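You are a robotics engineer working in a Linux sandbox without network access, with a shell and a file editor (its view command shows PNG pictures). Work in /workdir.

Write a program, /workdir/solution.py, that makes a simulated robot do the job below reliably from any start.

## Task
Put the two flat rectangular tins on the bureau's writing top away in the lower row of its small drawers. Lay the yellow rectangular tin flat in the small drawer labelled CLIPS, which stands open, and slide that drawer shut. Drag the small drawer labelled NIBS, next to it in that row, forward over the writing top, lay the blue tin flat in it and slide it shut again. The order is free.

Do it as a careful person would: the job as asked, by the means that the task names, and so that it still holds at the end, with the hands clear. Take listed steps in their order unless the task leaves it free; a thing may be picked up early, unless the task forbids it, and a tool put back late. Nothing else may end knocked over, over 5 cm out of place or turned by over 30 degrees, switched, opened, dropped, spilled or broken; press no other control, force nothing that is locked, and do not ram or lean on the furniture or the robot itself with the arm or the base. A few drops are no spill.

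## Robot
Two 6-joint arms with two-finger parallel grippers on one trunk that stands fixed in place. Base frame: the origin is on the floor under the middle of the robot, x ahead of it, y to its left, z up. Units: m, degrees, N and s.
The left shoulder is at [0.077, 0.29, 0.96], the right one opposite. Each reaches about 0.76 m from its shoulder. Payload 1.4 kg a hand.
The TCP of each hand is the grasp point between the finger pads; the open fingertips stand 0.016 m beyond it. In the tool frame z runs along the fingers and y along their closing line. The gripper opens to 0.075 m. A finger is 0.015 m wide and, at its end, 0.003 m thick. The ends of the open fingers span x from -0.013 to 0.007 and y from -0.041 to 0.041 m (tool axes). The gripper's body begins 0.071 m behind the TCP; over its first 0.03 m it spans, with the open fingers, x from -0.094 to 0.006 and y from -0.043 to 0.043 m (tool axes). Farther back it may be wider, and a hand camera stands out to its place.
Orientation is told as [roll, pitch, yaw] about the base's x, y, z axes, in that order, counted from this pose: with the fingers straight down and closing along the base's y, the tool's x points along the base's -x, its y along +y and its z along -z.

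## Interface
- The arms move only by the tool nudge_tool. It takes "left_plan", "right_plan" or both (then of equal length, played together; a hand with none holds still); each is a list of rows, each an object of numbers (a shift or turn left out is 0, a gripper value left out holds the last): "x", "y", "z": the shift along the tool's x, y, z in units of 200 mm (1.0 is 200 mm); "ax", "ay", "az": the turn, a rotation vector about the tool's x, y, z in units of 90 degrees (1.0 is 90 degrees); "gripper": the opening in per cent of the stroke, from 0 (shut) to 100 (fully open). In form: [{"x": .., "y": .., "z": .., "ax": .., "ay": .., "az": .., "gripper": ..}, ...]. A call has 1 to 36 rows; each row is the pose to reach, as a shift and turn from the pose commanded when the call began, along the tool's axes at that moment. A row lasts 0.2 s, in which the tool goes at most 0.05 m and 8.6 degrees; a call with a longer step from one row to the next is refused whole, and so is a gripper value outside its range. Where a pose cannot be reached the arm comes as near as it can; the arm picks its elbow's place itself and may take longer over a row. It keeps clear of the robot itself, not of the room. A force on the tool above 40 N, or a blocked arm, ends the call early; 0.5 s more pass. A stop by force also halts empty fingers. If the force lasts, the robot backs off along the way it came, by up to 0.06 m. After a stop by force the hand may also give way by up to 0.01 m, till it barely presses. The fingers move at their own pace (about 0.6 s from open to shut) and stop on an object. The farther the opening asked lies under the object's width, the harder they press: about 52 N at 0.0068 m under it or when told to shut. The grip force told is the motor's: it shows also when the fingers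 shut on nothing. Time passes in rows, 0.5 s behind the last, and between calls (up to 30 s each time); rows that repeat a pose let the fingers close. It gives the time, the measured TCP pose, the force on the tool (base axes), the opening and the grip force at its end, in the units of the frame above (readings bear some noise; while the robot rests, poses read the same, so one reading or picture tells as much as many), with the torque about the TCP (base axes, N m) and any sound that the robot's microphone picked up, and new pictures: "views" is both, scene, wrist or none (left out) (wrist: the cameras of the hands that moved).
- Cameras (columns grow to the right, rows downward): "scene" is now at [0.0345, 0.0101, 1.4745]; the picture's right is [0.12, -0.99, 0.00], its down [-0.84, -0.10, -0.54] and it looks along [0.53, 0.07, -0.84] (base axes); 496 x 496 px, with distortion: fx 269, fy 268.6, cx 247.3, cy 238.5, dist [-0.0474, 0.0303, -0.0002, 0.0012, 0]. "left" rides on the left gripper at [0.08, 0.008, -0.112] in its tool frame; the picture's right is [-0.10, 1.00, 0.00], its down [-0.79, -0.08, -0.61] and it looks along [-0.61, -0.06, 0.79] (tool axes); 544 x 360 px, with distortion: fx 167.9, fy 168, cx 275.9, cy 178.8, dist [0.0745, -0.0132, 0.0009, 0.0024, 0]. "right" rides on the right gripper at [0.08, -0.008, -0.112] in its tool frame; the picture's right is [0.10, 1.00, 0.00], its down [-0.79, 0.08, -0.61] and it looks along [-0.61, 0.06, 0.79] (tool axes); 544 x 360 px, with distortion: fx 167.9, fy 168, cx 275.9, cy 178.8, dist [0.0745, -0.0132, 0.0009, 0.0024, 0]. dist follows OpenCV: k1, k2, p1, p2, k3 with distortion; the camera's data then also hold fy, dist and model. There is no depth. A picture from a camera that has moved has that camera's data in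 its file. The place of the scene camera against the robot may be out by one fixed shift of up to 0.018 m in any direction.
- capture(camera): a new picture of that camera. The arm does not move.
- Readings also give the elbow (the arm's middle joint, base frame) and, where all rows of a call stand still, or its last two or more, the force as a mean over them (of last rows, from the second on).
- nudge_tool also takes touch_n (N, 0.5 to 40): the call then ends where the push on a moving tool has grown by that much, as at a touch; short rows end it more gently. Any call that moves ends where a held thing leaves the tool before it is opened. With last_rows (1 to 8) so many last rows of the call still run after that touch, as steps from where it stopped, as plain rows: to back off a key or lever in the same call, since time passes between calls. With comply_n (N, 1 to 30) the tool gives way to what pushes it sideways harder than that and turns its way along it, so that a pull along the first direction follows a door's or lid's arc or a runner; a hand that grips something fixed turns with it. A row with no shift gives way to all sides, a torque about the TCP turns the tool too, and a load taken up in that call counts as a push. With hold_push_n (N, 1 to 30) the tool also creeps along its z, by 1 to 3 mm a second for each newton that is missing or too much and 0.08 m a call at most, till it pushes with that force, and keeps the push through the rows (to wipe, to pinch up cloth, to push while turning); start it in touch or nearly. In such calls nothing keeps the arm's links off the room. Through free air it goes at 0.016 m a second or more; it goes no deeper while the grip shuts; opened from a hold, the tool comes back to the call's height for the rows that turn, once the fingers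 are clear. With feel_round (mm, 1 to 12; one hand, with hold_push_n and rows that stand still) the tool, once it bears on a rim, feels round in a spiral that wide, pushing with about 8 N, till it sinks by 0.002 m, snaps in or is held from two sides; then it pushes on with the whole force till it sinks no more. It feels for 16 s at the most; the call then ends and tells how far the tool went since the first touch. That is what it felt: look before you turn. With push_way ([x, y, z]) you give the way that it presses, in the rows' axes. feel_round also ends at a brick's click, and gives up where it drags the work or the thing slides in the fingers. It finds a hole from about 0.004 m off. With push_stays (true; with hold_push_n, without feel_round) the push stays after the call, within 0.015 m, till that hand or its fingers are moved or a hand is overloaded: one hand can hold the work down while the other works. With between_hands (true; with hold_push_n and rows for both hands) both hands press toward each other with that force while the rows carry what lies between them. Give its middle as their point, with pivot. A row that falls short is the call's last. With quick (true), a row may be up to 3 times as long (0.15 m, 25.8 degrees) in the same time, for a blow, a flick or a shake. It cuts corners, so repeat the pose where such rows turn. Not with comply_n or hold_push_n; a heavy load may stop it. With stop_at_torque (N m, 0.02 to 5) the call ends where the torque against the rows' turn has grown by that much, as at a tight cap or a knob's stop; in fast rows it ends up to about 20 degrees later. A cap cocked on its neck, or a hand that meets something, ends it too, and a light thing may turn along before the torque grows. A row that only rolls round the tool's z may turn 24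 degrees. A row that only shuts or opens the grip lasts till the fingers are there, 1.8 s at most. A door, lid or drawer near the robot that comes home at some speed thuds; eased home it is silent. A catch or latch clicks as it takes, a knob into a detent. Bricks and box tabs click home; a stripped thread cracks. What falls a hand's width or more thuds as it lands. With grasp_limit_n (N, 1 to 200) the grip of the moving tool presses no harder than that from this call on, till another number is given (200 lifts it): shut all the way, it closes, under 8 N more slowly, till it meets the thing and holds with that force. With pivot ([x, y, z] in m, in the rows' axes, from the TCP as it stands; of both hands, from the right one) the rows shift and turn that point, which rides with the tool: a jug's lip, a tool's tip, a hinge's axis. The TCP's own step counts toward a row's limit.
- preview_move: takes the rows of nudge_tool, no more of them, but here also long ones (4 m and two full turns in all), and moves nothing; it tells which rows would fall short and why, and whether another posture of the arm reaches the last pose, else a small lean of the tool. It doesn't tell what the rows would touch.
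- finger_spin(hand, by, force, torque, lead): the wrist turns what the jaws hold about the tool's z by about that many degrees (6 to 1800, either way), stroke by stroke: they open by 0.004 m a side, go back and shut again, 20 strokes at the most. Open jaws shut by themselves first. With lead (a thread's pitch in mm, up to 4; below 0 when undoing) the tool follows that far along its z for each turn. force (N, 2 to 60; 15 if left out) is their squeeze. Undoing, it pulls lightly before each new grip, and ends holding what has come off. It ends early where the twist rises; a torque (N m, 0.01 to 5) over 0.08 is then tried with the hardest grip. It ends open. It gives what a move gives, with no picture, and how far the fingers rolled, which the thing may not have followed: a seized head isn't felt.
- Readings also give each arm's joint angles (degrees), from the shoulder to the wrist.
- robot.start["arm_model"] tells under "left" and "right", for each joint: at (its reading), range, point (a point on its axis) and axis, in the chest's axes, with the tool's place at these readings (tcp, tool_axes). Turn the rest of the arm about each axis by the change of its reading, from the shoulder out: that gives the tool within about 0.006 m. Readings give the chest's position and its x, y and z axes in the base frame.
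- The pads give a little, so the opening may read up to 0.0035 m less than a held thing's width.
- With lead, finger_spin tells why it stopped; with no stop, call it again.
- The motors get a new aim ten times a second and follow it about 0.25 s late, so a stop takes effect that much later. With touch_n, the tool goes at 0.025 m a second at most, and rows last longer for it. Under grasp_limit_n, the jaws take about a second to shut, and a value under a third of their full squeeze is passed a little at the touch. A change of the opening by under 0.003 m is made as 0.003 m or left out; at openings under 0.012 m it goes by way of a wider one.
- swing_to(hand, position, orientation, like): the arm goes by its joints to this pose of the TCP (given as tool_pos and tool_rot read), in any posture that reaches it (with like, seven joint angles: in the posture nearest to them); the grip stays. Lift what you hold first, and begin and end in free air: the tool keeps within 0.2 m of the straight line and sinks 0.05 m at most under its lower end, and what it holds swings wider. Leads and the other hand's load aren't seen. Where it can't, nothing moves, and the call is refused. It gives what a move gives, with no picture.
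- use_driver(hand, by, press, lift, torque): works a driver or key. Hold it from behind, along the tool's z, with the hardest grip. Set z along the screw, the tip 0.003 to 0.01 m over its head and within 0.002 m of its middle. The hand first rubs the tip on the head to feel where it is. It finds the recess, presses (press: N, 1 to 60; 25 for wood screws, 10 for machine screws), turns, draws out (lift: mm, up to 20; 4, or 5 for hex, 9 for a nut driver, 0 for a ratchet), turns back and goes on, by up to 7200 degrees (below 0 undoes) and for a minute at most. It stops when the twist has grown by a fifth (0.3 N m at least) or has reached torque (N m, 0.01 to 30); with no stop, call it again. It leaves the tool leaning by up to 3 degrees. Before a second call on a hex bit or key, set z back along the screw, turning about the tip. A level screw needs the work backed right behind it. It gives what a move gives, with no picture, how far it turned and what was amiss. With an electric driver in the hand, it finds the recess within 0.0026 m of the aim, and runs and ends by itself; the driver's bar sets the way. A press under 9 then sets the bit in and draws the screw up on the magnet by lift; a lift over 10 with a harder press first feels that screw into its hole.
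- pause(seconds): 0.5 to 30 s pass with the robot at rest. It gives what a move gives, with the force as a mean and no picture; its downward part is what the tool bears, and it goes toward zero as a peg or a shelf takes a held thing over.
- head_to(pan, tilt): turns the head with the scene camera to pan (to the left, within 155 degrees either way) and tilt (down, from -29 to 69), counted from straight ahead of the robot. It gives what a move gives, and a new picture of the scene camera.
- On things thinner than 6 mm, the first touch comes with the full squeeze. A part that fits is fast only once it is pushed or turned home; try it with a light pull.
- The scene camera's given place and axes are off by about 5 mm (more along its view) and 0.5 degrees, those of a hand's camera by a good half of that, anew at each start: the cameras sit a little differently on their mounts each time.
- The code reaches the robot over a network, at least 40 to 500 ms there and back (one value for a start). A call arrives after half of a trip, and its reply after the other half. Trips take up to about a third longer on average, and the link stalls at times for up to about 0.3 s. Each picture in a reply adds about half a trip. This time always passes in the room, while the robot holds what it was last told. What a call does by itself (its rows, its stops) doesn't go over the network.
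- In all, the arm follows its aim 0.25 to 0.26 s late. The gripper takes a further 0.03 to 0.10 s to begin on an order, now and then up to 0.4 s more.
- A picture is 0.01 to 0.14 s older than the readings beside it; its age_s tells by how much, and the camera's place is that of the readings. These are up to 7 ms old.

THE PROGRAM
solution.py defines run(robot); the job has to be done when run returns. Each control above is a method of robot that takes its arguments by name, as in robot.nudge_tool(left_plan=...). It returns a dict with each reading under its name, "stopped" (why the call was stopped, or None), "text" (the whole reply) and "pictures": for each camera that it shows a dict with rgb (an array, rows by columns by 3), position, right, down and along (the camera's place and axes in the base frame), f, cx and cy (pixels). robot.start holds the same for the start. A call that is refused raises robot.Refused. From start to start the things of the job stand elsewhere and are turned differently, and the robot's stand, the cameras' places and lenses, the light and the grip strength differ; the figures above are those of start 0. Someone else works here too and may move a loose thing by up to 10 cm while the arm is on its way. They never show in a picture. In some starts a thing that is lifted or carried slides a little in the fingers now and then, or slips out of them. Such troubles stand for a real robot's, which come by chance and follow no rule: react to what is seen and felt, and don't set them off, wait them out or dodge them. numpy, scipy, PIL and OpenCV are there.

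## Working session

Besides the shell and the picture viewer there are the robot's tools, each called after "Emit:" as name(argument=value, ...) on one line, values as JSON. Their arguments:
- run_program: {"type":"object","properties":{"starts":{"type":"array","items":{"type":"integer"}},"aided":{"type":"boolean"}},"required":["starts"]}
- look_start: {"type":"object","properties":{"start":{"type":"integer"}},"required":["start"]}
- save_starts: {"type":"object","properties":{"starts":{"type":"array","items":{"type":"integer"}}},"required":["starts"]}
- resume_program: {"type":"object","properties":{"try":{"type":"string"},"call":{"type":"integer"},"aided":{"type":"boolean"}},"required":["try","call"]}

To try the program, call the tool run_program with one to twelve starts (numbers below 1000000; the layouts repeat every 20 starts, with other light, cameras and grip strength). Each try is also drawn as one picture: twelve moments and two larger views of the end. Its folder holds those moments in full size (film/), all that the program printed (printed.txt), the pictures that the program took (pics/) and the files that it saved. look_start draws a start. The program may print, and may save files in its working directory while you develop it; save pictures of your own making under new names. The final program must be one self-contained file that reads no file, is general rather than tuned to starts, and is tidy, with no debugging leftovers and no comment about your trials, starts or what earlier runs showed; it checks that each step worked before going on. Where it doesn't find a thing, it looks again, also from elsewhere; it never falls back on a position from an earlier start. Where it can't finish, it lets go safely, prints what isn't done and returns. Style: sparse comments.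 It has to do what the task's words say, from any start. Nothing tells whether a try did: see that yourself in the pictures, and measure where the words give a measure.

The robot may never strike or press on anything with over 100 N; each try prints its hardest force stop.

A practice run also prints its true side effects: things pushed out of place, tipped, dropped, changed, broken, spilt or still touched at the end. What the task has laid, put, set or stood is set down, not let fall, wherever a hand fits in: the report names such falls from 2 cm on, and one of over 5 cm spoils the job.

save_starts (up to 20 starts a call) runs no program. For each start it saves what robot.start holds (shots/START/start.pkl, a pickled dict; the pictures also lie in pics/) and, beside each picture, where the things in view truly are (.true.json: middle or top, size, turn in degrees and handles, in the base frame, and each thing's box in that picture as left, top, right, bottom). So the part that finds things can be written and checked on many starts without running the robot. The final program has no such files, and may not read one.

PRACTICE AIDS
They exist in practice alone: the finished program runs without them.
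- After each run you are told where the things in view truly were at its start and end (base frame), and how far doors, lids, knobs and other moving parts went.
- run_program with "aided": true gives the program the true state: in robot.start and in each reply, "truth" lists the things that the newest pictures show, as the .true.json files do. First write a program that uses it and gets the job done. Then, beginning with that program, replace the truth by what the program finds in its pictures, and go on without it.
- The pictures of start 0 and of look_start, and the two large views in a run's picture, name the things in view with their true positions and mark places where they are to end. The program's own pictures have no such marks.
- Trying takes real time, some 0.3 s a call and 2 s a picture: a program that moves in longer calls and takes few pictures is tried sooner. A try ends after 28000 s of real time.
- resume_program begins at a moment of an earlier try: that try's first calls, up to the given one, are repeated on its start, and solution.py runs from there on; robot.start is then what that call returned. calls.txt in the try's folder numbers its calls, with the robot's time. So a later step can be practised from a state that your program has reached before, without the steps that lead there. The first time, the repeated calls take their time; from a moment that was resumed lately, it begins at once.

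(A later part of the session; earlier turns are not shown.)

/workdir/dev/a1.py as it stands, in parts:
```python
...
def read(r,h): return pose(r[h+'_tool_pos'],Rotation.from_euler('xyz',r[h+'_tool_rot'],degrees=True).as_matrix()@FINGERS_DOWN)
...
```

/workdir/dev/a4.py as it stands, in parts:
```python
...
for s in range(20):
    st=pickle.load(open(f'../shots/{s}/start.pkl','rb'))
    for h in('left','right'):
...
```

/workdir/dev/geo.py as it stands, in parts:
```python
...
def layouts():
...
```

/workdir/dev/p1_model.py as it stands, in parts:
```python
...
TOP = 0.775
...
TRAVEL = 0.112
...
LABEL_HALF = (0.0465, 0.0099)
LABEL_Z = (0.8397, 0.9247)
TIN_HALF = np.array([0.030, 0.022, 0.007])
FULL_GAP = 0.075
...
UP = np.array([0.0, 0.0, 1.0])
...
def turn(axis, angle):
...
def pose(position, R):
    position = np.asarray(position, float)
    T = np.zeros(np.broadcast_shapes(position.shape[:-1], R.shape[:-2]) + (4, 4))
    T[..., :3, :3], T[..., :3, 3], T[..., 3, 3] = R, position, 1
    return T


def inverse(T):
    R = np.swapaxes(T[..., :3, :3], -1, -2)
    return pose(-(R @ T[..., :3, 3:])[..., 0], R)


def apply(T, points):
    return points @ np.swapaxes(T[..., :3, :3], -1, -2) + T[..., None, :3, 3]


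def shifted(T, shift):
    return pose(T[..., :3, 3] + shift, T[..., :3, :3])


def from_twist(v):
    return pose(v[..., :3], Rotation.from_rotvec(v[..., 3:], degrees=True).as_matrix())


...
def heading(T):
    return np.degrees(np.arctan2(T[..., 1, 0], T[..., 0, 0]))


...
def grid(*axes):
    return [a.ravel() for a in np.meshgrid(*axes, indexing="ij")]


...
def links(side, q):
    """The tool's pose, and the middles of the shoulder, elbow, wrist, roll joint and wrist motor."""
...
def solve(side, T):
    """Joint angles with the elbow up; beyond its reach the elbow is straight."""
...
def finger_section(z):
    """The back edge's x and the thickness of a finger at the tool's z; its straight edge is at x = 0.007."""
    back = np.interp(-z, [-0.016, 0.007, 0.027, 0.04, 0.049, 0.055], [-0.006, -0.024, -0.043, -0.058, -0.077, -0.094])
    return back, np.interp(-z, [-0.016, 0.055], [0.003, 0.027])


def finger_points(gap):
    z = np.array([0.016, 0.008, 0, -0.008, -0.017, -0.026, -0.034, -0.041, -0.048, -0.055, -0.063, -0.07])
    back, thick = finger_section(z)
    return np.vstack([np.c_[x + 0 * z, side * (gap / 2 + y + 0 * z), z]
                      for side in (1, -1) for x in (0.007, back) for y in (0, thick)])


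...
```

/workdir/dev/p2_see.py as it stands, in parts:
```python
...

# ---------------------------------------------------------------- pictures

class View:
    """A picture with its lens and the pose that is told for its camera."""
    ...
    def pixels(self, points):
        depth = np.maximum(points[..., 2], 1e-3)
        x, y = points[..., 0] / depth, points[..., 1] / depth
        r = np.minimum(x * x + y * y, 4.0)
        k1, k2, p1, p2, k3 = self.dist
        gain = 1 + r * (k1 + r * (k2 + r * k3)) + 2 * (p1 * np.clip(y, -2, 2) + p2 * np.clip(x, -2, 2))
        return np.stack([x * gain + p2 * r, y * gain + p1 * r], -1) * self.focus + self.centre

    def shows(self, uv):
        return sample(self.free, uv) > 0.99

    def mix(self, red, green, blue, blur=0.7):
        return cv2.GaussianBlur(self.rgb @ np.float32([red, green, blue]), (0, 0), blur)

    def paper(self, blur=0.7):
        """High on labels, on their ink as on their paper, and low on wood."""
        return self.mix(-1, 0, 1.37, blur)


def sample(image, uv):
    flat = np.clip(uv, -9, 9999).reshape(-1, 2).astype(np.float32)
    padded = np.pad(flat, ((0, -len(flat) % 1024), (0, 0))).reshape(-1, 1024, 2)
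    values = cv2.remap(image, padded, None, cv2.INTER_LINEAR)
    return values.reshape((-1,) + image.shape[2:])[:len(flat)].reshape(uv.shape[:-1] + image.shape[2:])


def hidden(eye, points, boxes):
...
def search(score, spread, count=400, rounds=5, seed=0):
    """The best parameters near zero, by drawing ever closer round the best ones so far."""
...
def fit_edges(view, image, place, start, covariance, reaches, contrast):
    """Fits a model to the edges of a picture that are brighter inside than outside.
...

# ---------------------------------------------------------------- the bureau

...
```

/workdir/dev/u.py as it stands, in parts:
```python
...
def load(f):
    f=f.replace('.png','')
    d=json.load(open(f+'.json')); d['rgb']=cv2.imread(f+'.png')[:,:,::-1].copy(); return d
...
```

View /workdir/m0.png

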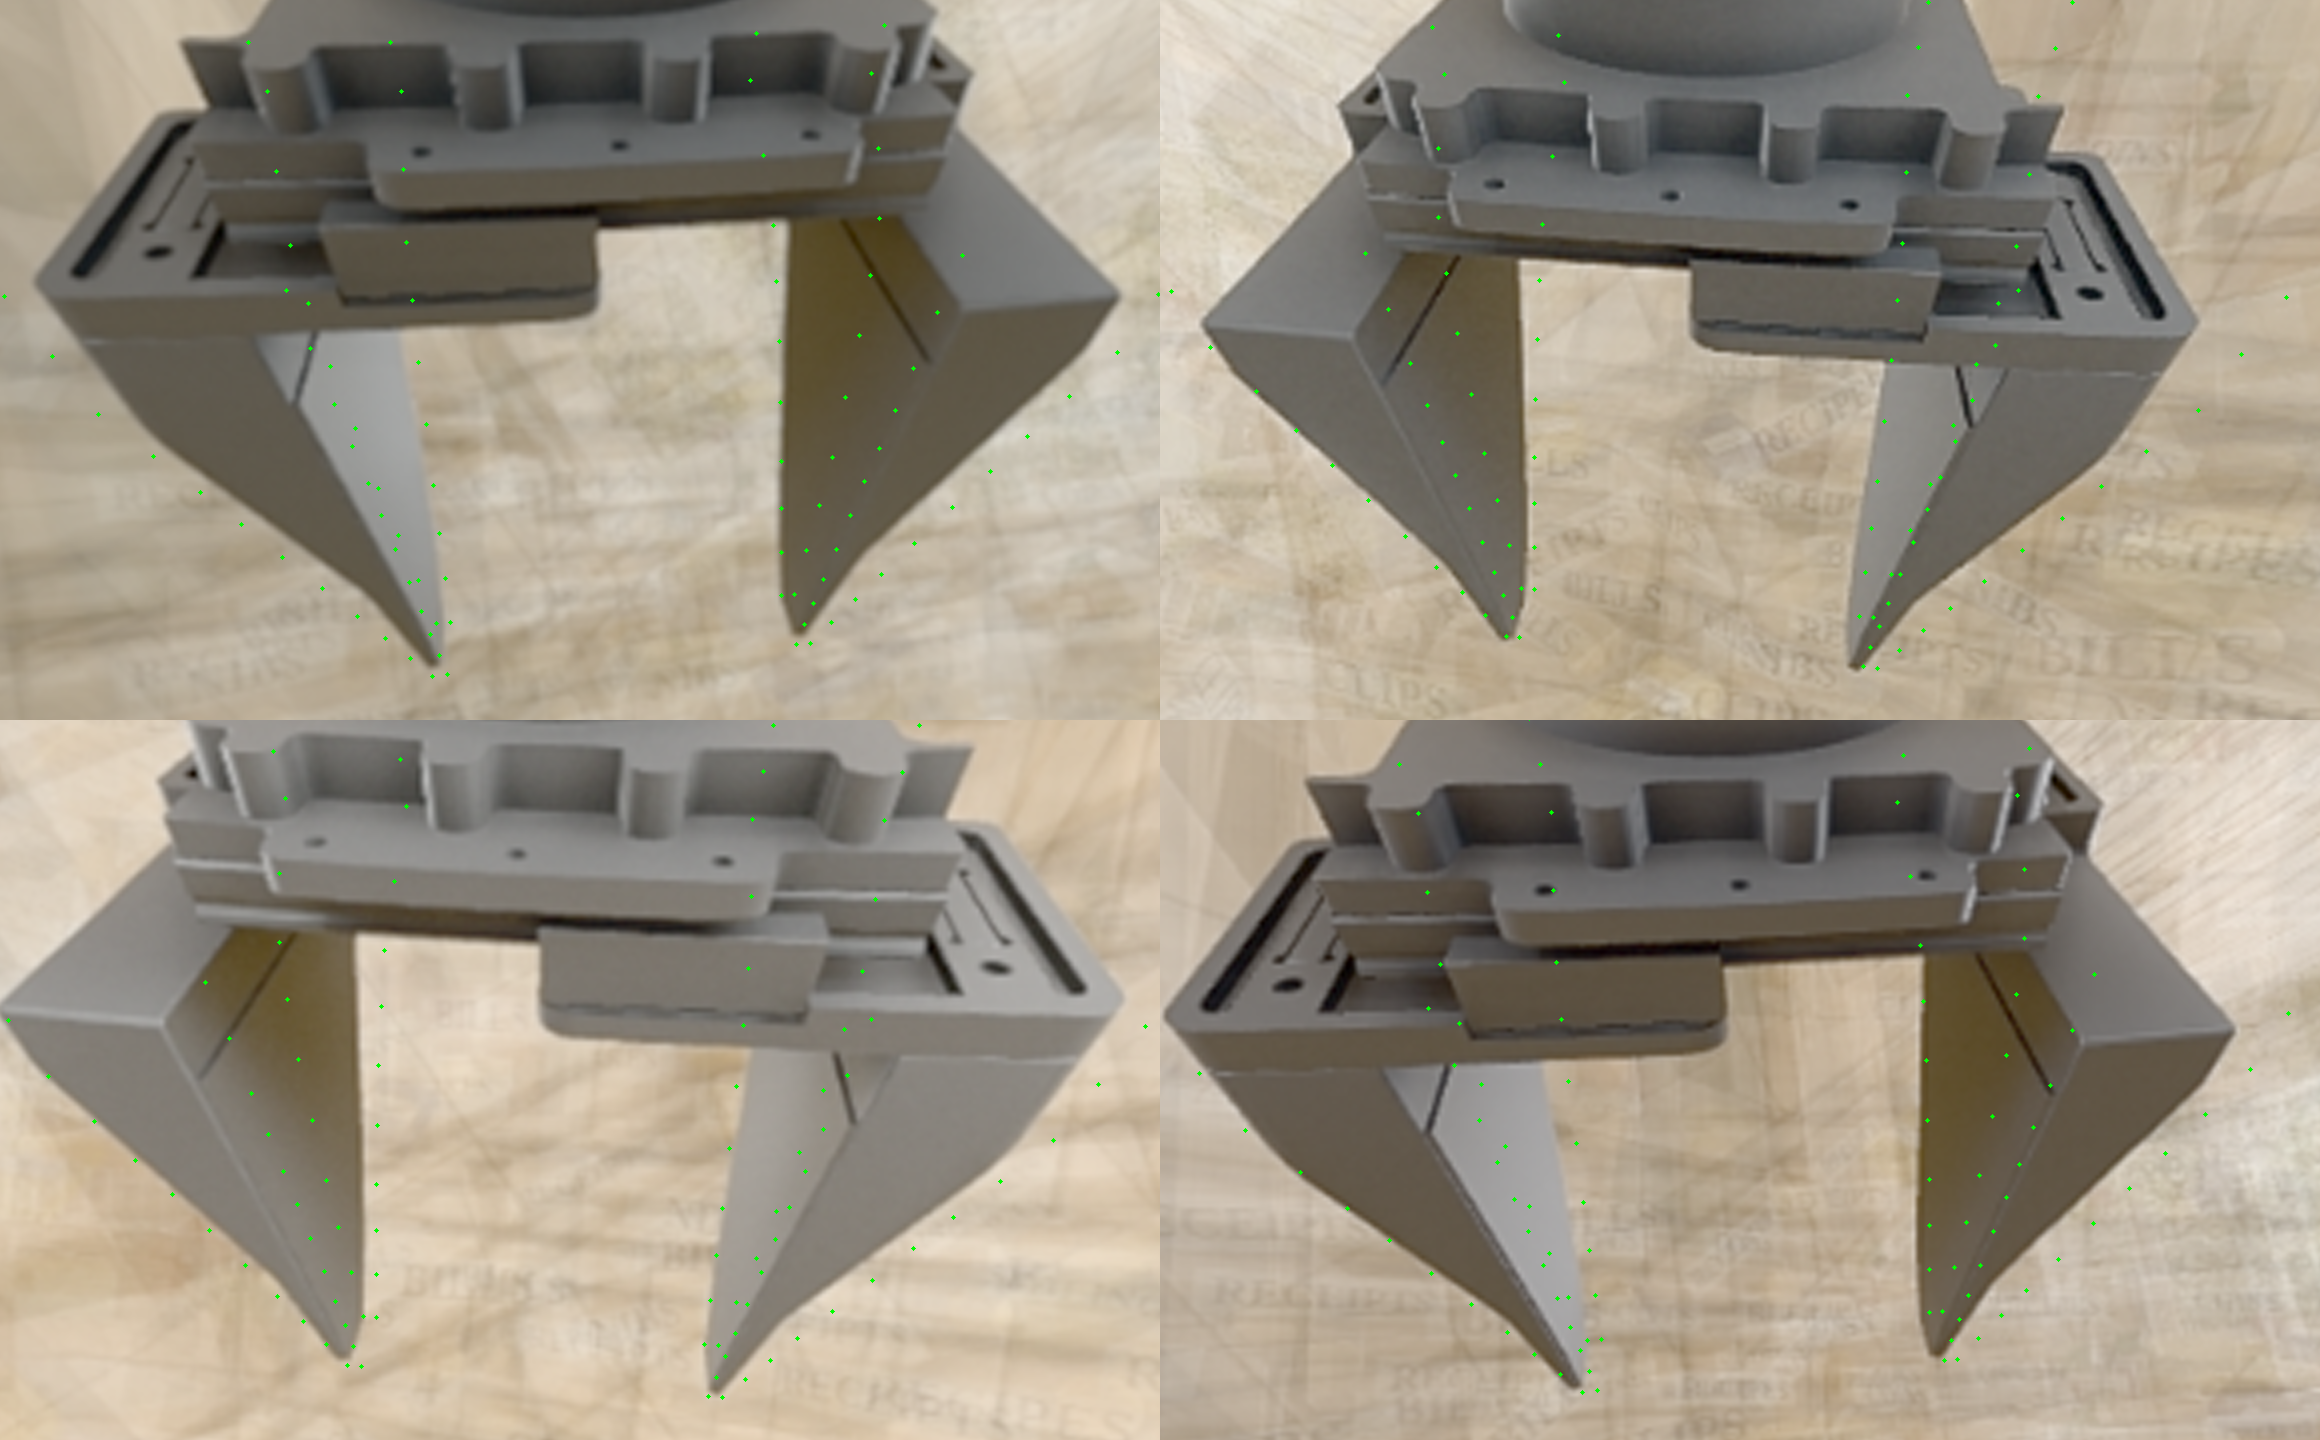

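```bash
cd /workdir/dev && cat > a5.py <<'E'
from a1 import *
LAG=np.array([.3,.9,.7,.55,.45,.45]); BIAS=np.array([0,-.05,-.2,-.15,0,0])
def grav(side,q):
    def h(q):
        T,J=links(side,q); return .8*(T[:3,3]+T[:3,:3]@[-.035,0,-.09])[2]+.5*J[3,2]+.5*J[2,2]+.7*J[1,2]
    return -np.array([(h(q+d)-h(q))/np.radians(.01) for d in np.eye(6)*.01])*9.8
R=[];c=0
for s in (0,1,8,11,12,19):
    i,log=pickle.load(open(f'../runs/006_start{s}/log.pkl','rb'))
    for h in('left','right'):
        rs=[r for r in log[1:] if r.get('hand')==h]; sd=1 if h=='left' else -1
        if len(rs)<4: continue
        for r in rs:
            q=solve(sd,read(r,h)); d=r['qdes']-r['qprev']; R.append((c,r['qdes']+BIAS+LAG*np.sign(d)-q,grav(sd,q),d,q))
        c+=1
C,O,G,Dd,Q=[np.array(x) for x in zip(*R)]
for j in range(6):
    m=abs(Dd[:,j])>2; s=np.sign(Dd[m,j]); g=G[m,j]; y=O[m,j]; one=np.eye(c)[C[m]]
    A=np.c_[1+0*s,s,g,s*g] if j in(1,2,3) else np.c_[1+0*s,s]
    x=np.linalg.lstsq(A,y,rcond=None)[0]; r=y-A@x
    A2=np.c_[one,one*(A[:,1::2]@x[1::2])[:,None]]; x2=np.linalg.solve(A2.T@A2+.1*np.eye(2*c),A2.T@r)
    print(j,x.round(3),'rms',r.std().round(3),'after per-start',(r-A2@x2).std().round(3),np.median(abs(r-A2@x2)).round(3),'bias',x2[:c],'gain',x2[c:])
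for j in (1,2):
  m=(abs(Dd[:,j])>2)&np.isin(C,(2,3)); o=np.lexsort((G[m,j],np.sign(Dd[m,j]),C[m])); print(np.c_[C[m],G[m,j],O[m,j],Dd[m,j],Q[m,2]][o].T)
E
python3 a5.py
```

```text
0 [-0.02  0.19] rms 0.167 after per-start 0.152 0.088 bias [ 0.03  0.06  0.03 -0.04  0.01 -0.01 -0.04 -0.11  0.02] gain [-0.13 -0.15 -0.3   0.23 -0.18  0.24  0.09  0.51 -0.02]
1 [ 0.12  0.14 -0.02  0.07] rms 0.253 after per-start 0.198 0.137 bias [ 0.04  0.14  0.04  0.   -0.    0.11 -0.16 -0.26  0.01] gain [-0.09  0.1  -0.04  0.01  0.19  0.12 -0.21 -0.2   0.12]
2 [-0.08 -0.19 -0.02  0.13] rms 0.487 after per-start 0.382 0.254 bias [-0.02 -0.2   0.05 -0.06 -0.13 -0.2   0.39  0.47 -0.09] gain [-0.23 -0.02  0.06  0.02  0.33  0.39 -0.9  -0.58  0.57]
3 [ 0.14  0.27 -0.12  0.1 ] rms 0.385 after per-start 0.337 0.19 bias [ 0.06  0.1  -0.1  -0.06  0.12  0.29 -0.2  -0.34  0.15] gain [-0.2  -0.17 -0.06  0.14  0.33 -0.05  0.07 -0.3   0.1 ]
4 [0.01 0.38] rms 0.206 after per-start 0.17 0.11 bias [-0.02 -0.04  0.03 -0.01 -0.03  0.1  -0.07 -0.09  0.06] gain [-0.38 -0.17 -0.04 -0.12 -0.16  0.08  0.15 -0.08  0.52]
5 [0.04 0.3 ] rms 0.17 after per-start 0.148 0.058 bias [ 0.02  0.05  0.03 -0.02  0.02 -0.05  0.03 -0.12  0.04] gain [-0.17  0.3   0.   -0.08 -0.33 -0.04 -0.03  0.36 -0.14]
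[[  2.     2.     2.     2.     2.     2.     2.     2.     2.     2.     2.     2.     2.     2.     2.     3.     3.     3.     3.     3.     3.     3.     3.     3.     3.     3.     3.     3.
    3.  ]
 [  1.05   1.92   2.57   2.85   3.53   4.8    3.13   3.55   3.88   4.76   5.09   5.5    5.93   6.1    6.26   1.06   6.92   7.04   7.28   8.06   8.31   8.73   8.53   8.7    8.8    9.18   9.26  10.2
   11.47]
 [  0.07  -0.17  -0.21  -0.19  -0.46  -0.35   0.44   0.33   0.41   0.37   0.75   0.55   0.71   0.75   0.61  -0.08  -0.75  -0.73  -0.7   -0.72  -0.96  -0.7    0.82   0.46   0.78   0.6    0.65   0.91
    1.31]
 [-57.73 -36.12  -6.41 -36.39 -29.9   -8.46  23.3    3.49   6.45  22.25  34.23   2.03  11.38  25.73  36.08 -45.39 -17.88 -10.89 -16.54 -16.22 -31.67 -11.87  21.91  16.09  17.52   4.89   4.6   10.66
  108.52]
 [140.08 147.05 164.36 148.7  135.61 142.57 135.12 120.02 123.95 133.59 129.79 116.57 119.08 107.52 110.97 140.09 107.66  97.05 104.35 104.23  78.96  64.    73.13  94.22  83.38  70.69  70.31  76.02
   42.58]]
[[  2.     2.     2.     2.     2.     2.     2.     2.     2.     2.     2.     2.     2.     2.     2.     3.     3.     3.     3.     3.     3.     3.     3.     3.     3.     3.     3.     3.
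    3.  ]
 [  4.52   4.53   4.62   4.79   4.98   5.1    5.11   5.13   5.41   4.5    4.58   5.23   5.47   5.52   5.7    4.73   4.79   4.84   5.08   5.24   5.3    5.65   4.72   4.84   4.99   5.15   5.36   5.5
    5.7 ]
 [ -0.62  -0.71  -0.44  -0.89  -0.82  -0.77  -0.4   -0.54  -0.45   0.24   0.54   0.26   0.5    0.51   0.42  -0.87  -0.47  -0.28  -1.08  -0.24  -0.46  -1.7   -0.19   0.42   0.41   0.45   0.14   0.2
    0.41]
 [-23.87 -10.52 -14.66 -12.49 -17.18 -16.89 -11.15 -43.97  -4.27  34.79  40.44  37.49  30.48  16.53  56.54 -34.5  -20.54 -12.45 -12.21  -7.61  -6.73 -98.03   3.83  36.3   33.57  33.86  13.08   2.59
   39.86]
 [110.97 119.08 133.59 107.52 129.79 116.57 123.95 120.02 135.12 142.57 164.36 148.7  147.05 135.61 140.08  73.13  83.38  70.31  64.    70.69  97.05  42.58  68.52  78.96 104.35 104.23 107.66  76.02
  140.09]]
```

```bash
cd /workdir && grep -n -i -m5 -B2 -A6 "commanded" runs/00[2-5]*/printed.txt | cut -c1-700 | head -50; cat runs/006_start0/calls.txt | head -12 | cut -c1-200
```

```text
runs/005_start0/printed.txt-64-touch
runs/005_start0/printed.txt-65-d [ -4.   4. -44.] err [ 2.  -2.1  5.9] dq [-0.2 -0.6 -0.5  0.6  0.3 -0.1] F [0.2, -0.5, 2.0] None 89.8
runs/005_start0/printed.txt:66:d [  0.   0. -50.] err [ 1.4 -2.1 23.4] dq [-0.2 -2.1 -1.9  4.   0.3 -0.1] F [-2.3, -0.7, -0.5] stopped in row 11 (right hand): the force on the tool changed by as much as was asked; the commanded pose now lies on the row's line, as far along as the tool got 93.0
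runs/005_start0/printed.txt-67-clock: 93.0
runs/005_start0/printed.txt-68-left_tool_pos: [0.3052, 0.1342, 0.9538]
runs/005_start0/printed.txt-69-left_tool_rot: [-0.1, 0.1, 0.0]
runs/005_start0/printed.txt-70-left_contact_force: [0.2, -0.5, 0.0]
runs/005_start0/printed.txt-71-left_torque: [0.01, 0.02, -0.03]
runs/005_start0/printed.txt-72-left_finger_gap: 0.075
--
runs/005_start0/printed.txt-86-chest axes: [[1.0, 0.0, 0.0], [0.0, 1.0, 0.0], [0.0, 0.0, 1.0]]
runs/005_start0/printed.txt-87-head pan, tilt: [7.2, 57.4]
runs/005_start0/printed.txt:88:stopped in row 11 (right hand): the force on the tool changed by as much as was asked; the commanded pose now l
runs/005_start0/printed.txt-89-d [ 0.  0. 50.] err [-5.5 -0.2 -9. ] dq [ 0.1  0.   2.  -1.3  0.   0.1] F [-0.6, -1.3, -3.9] None 94.6
runs/005_start0/printed.txt-90-d [ -1.   2. -23.] err [0.  0.2 4.7] dq [ 0.1 -1.2  1.  -0.6  0.2  0.1] F [0.8, -1.0, 1.9] None 96.0
1 3.4 s nudge_tool
2 6.9 s nudge_tool
3 7.4 s capture
4 9.2 s head_to
5 14.6 s nudge_tool
6 17.9 s nudge_tool
7 20.7 s nudge_tool
8 23.5 s nudge_tool
9 26.9 s nudge_tool
10 29.3 s nudge_tool
11 32.8 s nudge_tool
12 35.0 s nudge_tool
```

```bash
cd /workdir/dev && python3 - <<'E'
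s=open('p1_model.py').read()
s=s.replace("return back, np.interp(-z, [-0.016, 0.055], [0.003, 0.027])","return back, np.interp(-z, [-0.013, 0.015, 0.045, 0.055], [0.0016, 0.0069, 0.0197, 0.023])")
open('p1_model.py','w').write(s)
s=open('p2_see.py').read()
s=s.replace("""        depth = np.maximum(points[..., 2], 1e-3)
        x, y = points[..., 0] / depth, points[..., 1] / depth
""","""        depth = np.maximum(points[..., 2], 1e-3)
        x, y = points[..., 0] / depth + 1e3 * (points[..., 2] <= 1e-3), points[..., 1] / depth
""")
s=s[:s.index("# ---------------------------------------------------------------- the bureau")]
s+='''# ---------------------------------------------------------------- the bureau's labels

def label_edges(slid):
    """Points on the rims of the eight labels, points further along the rims and points outside them."""
    rim = [((0, s, side), (0, 0, side)) for s in np.linspace(-0.88, 0.88, 9) for side in (1, -1)]
    rim += [((0, side, s), (0, side, 0)) for s in np.linspace(-0.55, 0.55, 3) for side in (1, -1)]
    points, outward = np.array(rim).transpose(1, 0, 2)
    middles = np.array([(0.0, y, z) for z in LABEL_Z for y in (0.15, 0, -0.15, -0.3)])
    middles[:2, 0] = -np.asarray(slid)
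    points = (middles[:, None] + points * (0, *LABEL_HALF)).reshape(-1, 3)
    outward = np.tile(outward, (8, 1))
    return np.stack([points, points + 0.002 * np.cross(outward, (1, 0, 0)), points + 0.004 * outward])


def contrast_along(view, image, inside, outside):
    """How much brighter the picture is at the inside points, and where it shows both kinds."""
    uv = view.pixels(np.stack([inside, outside]))
    values = sample(image, uv)
    return values[0] - values[1], view.shows(uv).all(0)


def find_bureau(view):
    """The bureau's pose from a head picture, and the number of its labels that are seen there."""
    image, cell = view.paper(), 0.005
    xs, ys = np.arange(0.25, 1.1, cell), np.arange(-0.9, 0.9, cell)
    plane = np.stack(np.meshgrid(xs, ys, [0], indexing="ij"), -1)[:, :, 0]
    best, found = -1, None
    for yaw in range(-180, 180, 3):
        frame, total = pose(view.T[:3, 3] * (1, 1, 0), turn(2, yaw)), 0
        for z in LABEL_Z:
            uv = view.pixels(apply(inverse(view.T) @ shifted(frame, z * UP), plane))
            flat = sample(image, uv)
            bar, gap = cv2.blur(flat, (15, 1)), cv2.blur(flat, (5, 1))
            around = np.max([np.roll(bar, 6, 0), np.roll(bar, -6, 0), np.roll(gap, 15, 1), np.roll(gap, -15, 1)], 0)
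            label = np.sqrt(np.clip(bar - around, 0, 40) * cv2.erode(sample(view.free, uv), np.ones((5, 19))))
            total += sum(np.roll(label, -round(y / cell), 1) for y in (0.15, 0, -0.15, -0.3))
            if z == LABEL_Z[0]:
                total += np.roll(label, (round(TRAVEL / cell), -30), (0, 1)) - np.roll(label, -30, 1)
        if total.max() > best:
            best, found = total.max(), frame @ pose(plane.reshape(-1, 3)[total.argmax()], np.eye(3))
    edges = label_edges((TRAVEL, 0))

    def bureau(p):
        return found @ pose((p[0], p[1], 0), turn(2, p[2]))

    p, _, agree = fit_edges(view, image, lambda p: apply(inverse(view.T) @ bureau(p), edges),
                            np.zeros(3), np.diag([0.01, 0.01, 2]) ** 2, (2, 2), 4)
    return bureau(p), int((agree.reshape(8, -1).mean(1) > 0.55).sum())


# ---------------------------------------------------------------- the hand in its own picture

def hand_outline(gap):
    """Convex parts that cover the hand."""
    fingers = np.split(finger_points(gap), 2)
    blocks = [((0.007, -0.094), 0.024 + gap / 2, (-0.06, -0.071)), ((0.007, -0.094), 0.045, (-0.064, -0.09)),
              ((-0.014, -0.07), 0.03, (-0.09, -0.16))]
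    return fingers + [np.c_[tuple(grid(x, (-y, y), z))] for x, y, z in blocks]


def blank_out(view, parts, grow):
    covered = np.zeros(view.free.shape, np.uint8)
    for points in parts:
        cv2.fillConvexPoly(covered, cv2.convexHull(view.pixels(points).round().astype(np.int32)), 1)
    view.free *= 1 - cv2.dilate(covered, cv2.getStructuringElement(cv2.MORPH_ELLIPSE, (2 * grow + 1,) * 2))


def fit_mount(view, mount, side):
    """Where a hand's camera truly sits on the tool, from the outline of the open fingers."""
    def outline(step):
        outer, inner = np.linspace(-0.052, 0.012, 17) + step, np.linspace(-0.026, 0.011, 12) + step
        back = np.interp(inner, [-0.035, 0.002, 0.012], [-0.041, -0.0175, -0.008])
        one = np.vstack([np.c_[0.007 + 0 * outer, FULL_GAP / 2 + finger_section(outer)[1], outer],
                         np.c_[back, FULL_GAP / 2 + 0 * inner, inner]])
        slide = [(0.007, side * y + step, -0.0642) for y in np.linspace(0.006, 0.02, 5)]
        return np.vstack([one, one * (1, -1, 1), slide])

    outward = np.repeat([(0, 1, 0), (0, -1, 0), (0, -1, 0), (0, 1, 0), (0, 0, 1)], [17, 12, 17, 12, 5], 0)
    edges = np.stack([outline(0), outline(0.0005), outline(0) + 0.002 * outward])
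    image, spread = view.mix(-2, 0, 1), np.array([0.003, 0.003, 0.004, 0.25, 0.25, 0.25])

    def score(p):
        to_camera = inverse(mount @ from_twist(p))
        contrast, _ = contrast_along(view, image, apply(to_camera, 2 * edges[0] - edges[2]), apply(to_camera, edges[2]))
        return np.clip(contrast, -60, 60).mean(1)

    first = search(score, spread * (1.3, 1.3, 1.3, 0, 0, 0))
    p, _, agree = fit_edges(view, image, lambda p: apply(inverse(mount @ from_twist(p)), edges),
                            first, np.diag(spread) ** 2, (4, 3, 2), 15)
    return mount @ from_twist(p), agree.mean()


# ---------------------------------------------------------------- the tins

def tin_edges():
    """Points on a tin's edges, the edges' directions and the normals of the two faces at each."""
    rows = []
    for axis, count in enumerate((10, 8, 1)):
        along, first, second = np.roll(np.eye(3), -axis, 0)
        for a, b, s in zip(*grid((1, -1), (1, -1), np.linspace(-1, 1, count + 2)[1:-1])):
            rows.append([(a * first + b * second) * (TIN_HALF - 0.0006) + s * along * TIN_HALF, along, a * first, b * second])
    return np.array(rows).transpose(1, 0, 2)


def on_outline(T):
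    """Which of the edges' points bound a tin that has the pose T in the camera's frame."""
    points, _, first, second = TIN_EDGES
    sight = inverse(T)[..., None, :3, 3] - points
    return ((sight * first).sum(-1) > 0) != ((sight * second).sum(-1) > 0)


TIN_EDGES = tin_edges()


def tint(view, camera, colour):
    """How yellow or blue each pixel is against the wood of the writing top."""
    x, y = grid(np.linspace(-0.27, -0.01, 14), np.linspace(-0.38, 0.23, 30))
    uv = view.pixels(apply(inverse(camera), np.c_[x, y, 0 * x + TOP]))
    uv = uv[view.shows(uv)]
    wood = np.median(sample(view.rgb, uv) if len(uv) > 30 else view.rgb[view.free > 0], 0) + 1
    more, less = np.eye(3)[[1, 2] if colour == "yellow" else [2, 0]] / wood
    return 100 * view.mix(*(more - less)) / (view.mix(*(more + less)) + 0.4)


def fit_tin(view, image, place, spread, shown=None):
    """Fits place(parameters), the tin's pose in the camera's frame; also gives the share of its outline that fits."""
    points, along, first, second = TIN_EDGES
    outward = (first + second) * 0.003
    shown = np.ones(len(points), bool) if shown is None else shown

    def measure(p):
        T = place(p)
        contrast, seen = contrast_along(view, image, apply(T, points - outward), apply(T, points + outward))
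        return contrast, seen & on_outline(T) & shown, on_outline(T)

    def score(p):
        contrast, seen, outline = measure(p)
        return (np.clip(contrast, -10, 30) * seen).sum(1) / outline.sum(1)

    p = search(score, spread, 500, 6)
    edges = np.stack([points, points + 0.002 * along, points + outward])[:, measure(p)[1]]
    if edges.shape[1] < 8:
        return p, 0.0, 0.0
    p, _, agree = fit_edges(view, image, lambda p: apply(place(p), edges), p, np.diag(spread) ** 2, (3, 2, 2), 3)
    _, seen, outline = measure(p)
    return p, agree.mean(), seen.sum() / outline.sum()


def find_tin(view, camera, colour, region, screens):
    """A tin that lies flat within region (x0, x1, y0, y1, height), and how well it is seen."""
    image = tint(view, camera, colour)
    x0, x1, y0, y1, z = region
    xs, ys = np.arange(x0, x1, 0.004), np.arange(y0, y1, 0.004)
    plane = np.c_[(*grid(xs, ys, [z + 0.011]),)]
    uv = view.pixels(apply(inverse(camera), plane))
    coloured = (sample(image, uv) > 22) & view.shows(uv) & ~hidden(camera[:3, 3], plane, screens)
    blobs = cv2.morphologyEx(coloured.reshape(len(xs), -1).astype(np.uint8), cv2.MORPH_CLOSE, np.ones((7, 7)))
    count, numbers = cv2.connectedComponents(blobs)
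    best = None, 0.0
    for number in range(1, count):
        cells = plane[numbers.ravel() == number]
        if len(cells) < 15:
            continue
        middle = np.append(cells[:, :2].mean(0), z + TIN_HALF[2])

        def lying(p):
            return pose(middle + p * (1, 1, 0), turn(2, p[..., 2]))

        p, _, _ = fit_tin(view, image, lambda p: inverse(camera) @ lying(p), np.array([0.008, 0.008, 60]))
        shown = ~hidden(camera[:3, 3], apply(lying(p), TIN_EDGES[0] * (1.1, 1.1, 1) + 0.001 * UP), screens)
        q, fits, seen = fit_tin(view, image, lambda q: inverse(camera) @ lying(p + q), np.array([0.003, 0.003, 6]), shown)
        if fits > 0.7 and fits * seen > max(best[1], 0.35):
            best = lying(p + q), fits * seen
    return best
'''
open('p2_see.py','w').write(s)
E
cat > a6.py <<'E'
import pickle,time,geo
from p2_see import *
np.set_printoptions(suppress=True,linewidth=200,precision=2)
Ls=geo.layouts()
def rep(tag,pic,L):
    t=time.time(); B,n=find_bureau(View(pic)); e=inverse(pose(L['O'],L['Rb']))@B; print(tag,n,(e[:2,3]*1000).round(),heading(e).round(1),'%.1fs'%(time.time()-t),end=' | ')
for s in range(20):
    st=pickle.load(open(f'../shots/{s}/start.pkl','rb')); rep(s,st['pictures']['scene'],Ls[s])
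    if s in (0,1,8,11,12,19):
        i,log=pickle.load(open(f'../runs/006_start{s}/log.pkl','rb'))
        for r in log[1:]:
            if 'scene' in r['pictures']: rep('',r['pictures']['scene'],Ls[s])
    print()
E
python3 a6.py
```

```text
0 1 [ 4. 11.] 0.5 1.0s |  6 [ 4. -5.] 0.3 1.0s |  8 [-2. -1.] 0.1 1.0s | 
1 0 [ 119. -186.] -90.0 1.0s |  4 [-4.  4.] 0.0 1.0s |  5 [-2.  5.] -0.4 1.0s |  8 [-2.  3.] 0.2 1.0s | 
2 6 [8. 0.] 0.1 1.0s | 
3 4 [-4.  5.] -0.2 1.1s | 
4 4 [-12.   8.] 0.1 1.0s | 
5 4 [-5.  5.] 0.2 1.1s | 
6 1 [-11.  18.] -0.5 1.0s | 
7 0 [-259.    4.] -26.9 1.0s | 
8 0 [ 322. -301.] 50.4 0.9s |  0 [ -62. -351.] 75.1 1.0s |  0 [ -43. -342.] 75.6 0.9s |  7 [-12.  -9.] 0.2 0.9s | 
9 0 [-163.   80.] 66.9 0.9s | 
10 4 [-10.   6.] -0.3 1.0s | 
11 5 [-20. -30.] 0.5 1.0s |  4 [-20. -20.] 0.6 1.0s |  5 [-21. -24.] 0.5 1.0s | 
12 6 [1. 6.] -0.0 1.0s |  7 [0. 7.] 0.3 1.0s |  8 [5. 3.] 0.6 1.1s | 
13 6 [-8.  3.] -0.2 1.1s | 
14 2 [ 7. 12.] -0.5 1.1s | 
15 5 [ 4. -6.] -0.6 1.0s | 
16 3 [-1. -7.] -0.0 1.0s | 
17 2 [-11.  24.] 1.1 1.0s | 
18 6 [-2. 14.] -0.1 1.0s | 
19 0 [ 458. -415.] -66.2 1.0s |  0 [ 428. -394.] 53.0 1.0s |  0 [  70. -346.] 78.7 1.1s |  6 [-14. -10.] -0.1 1.0s | 
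```

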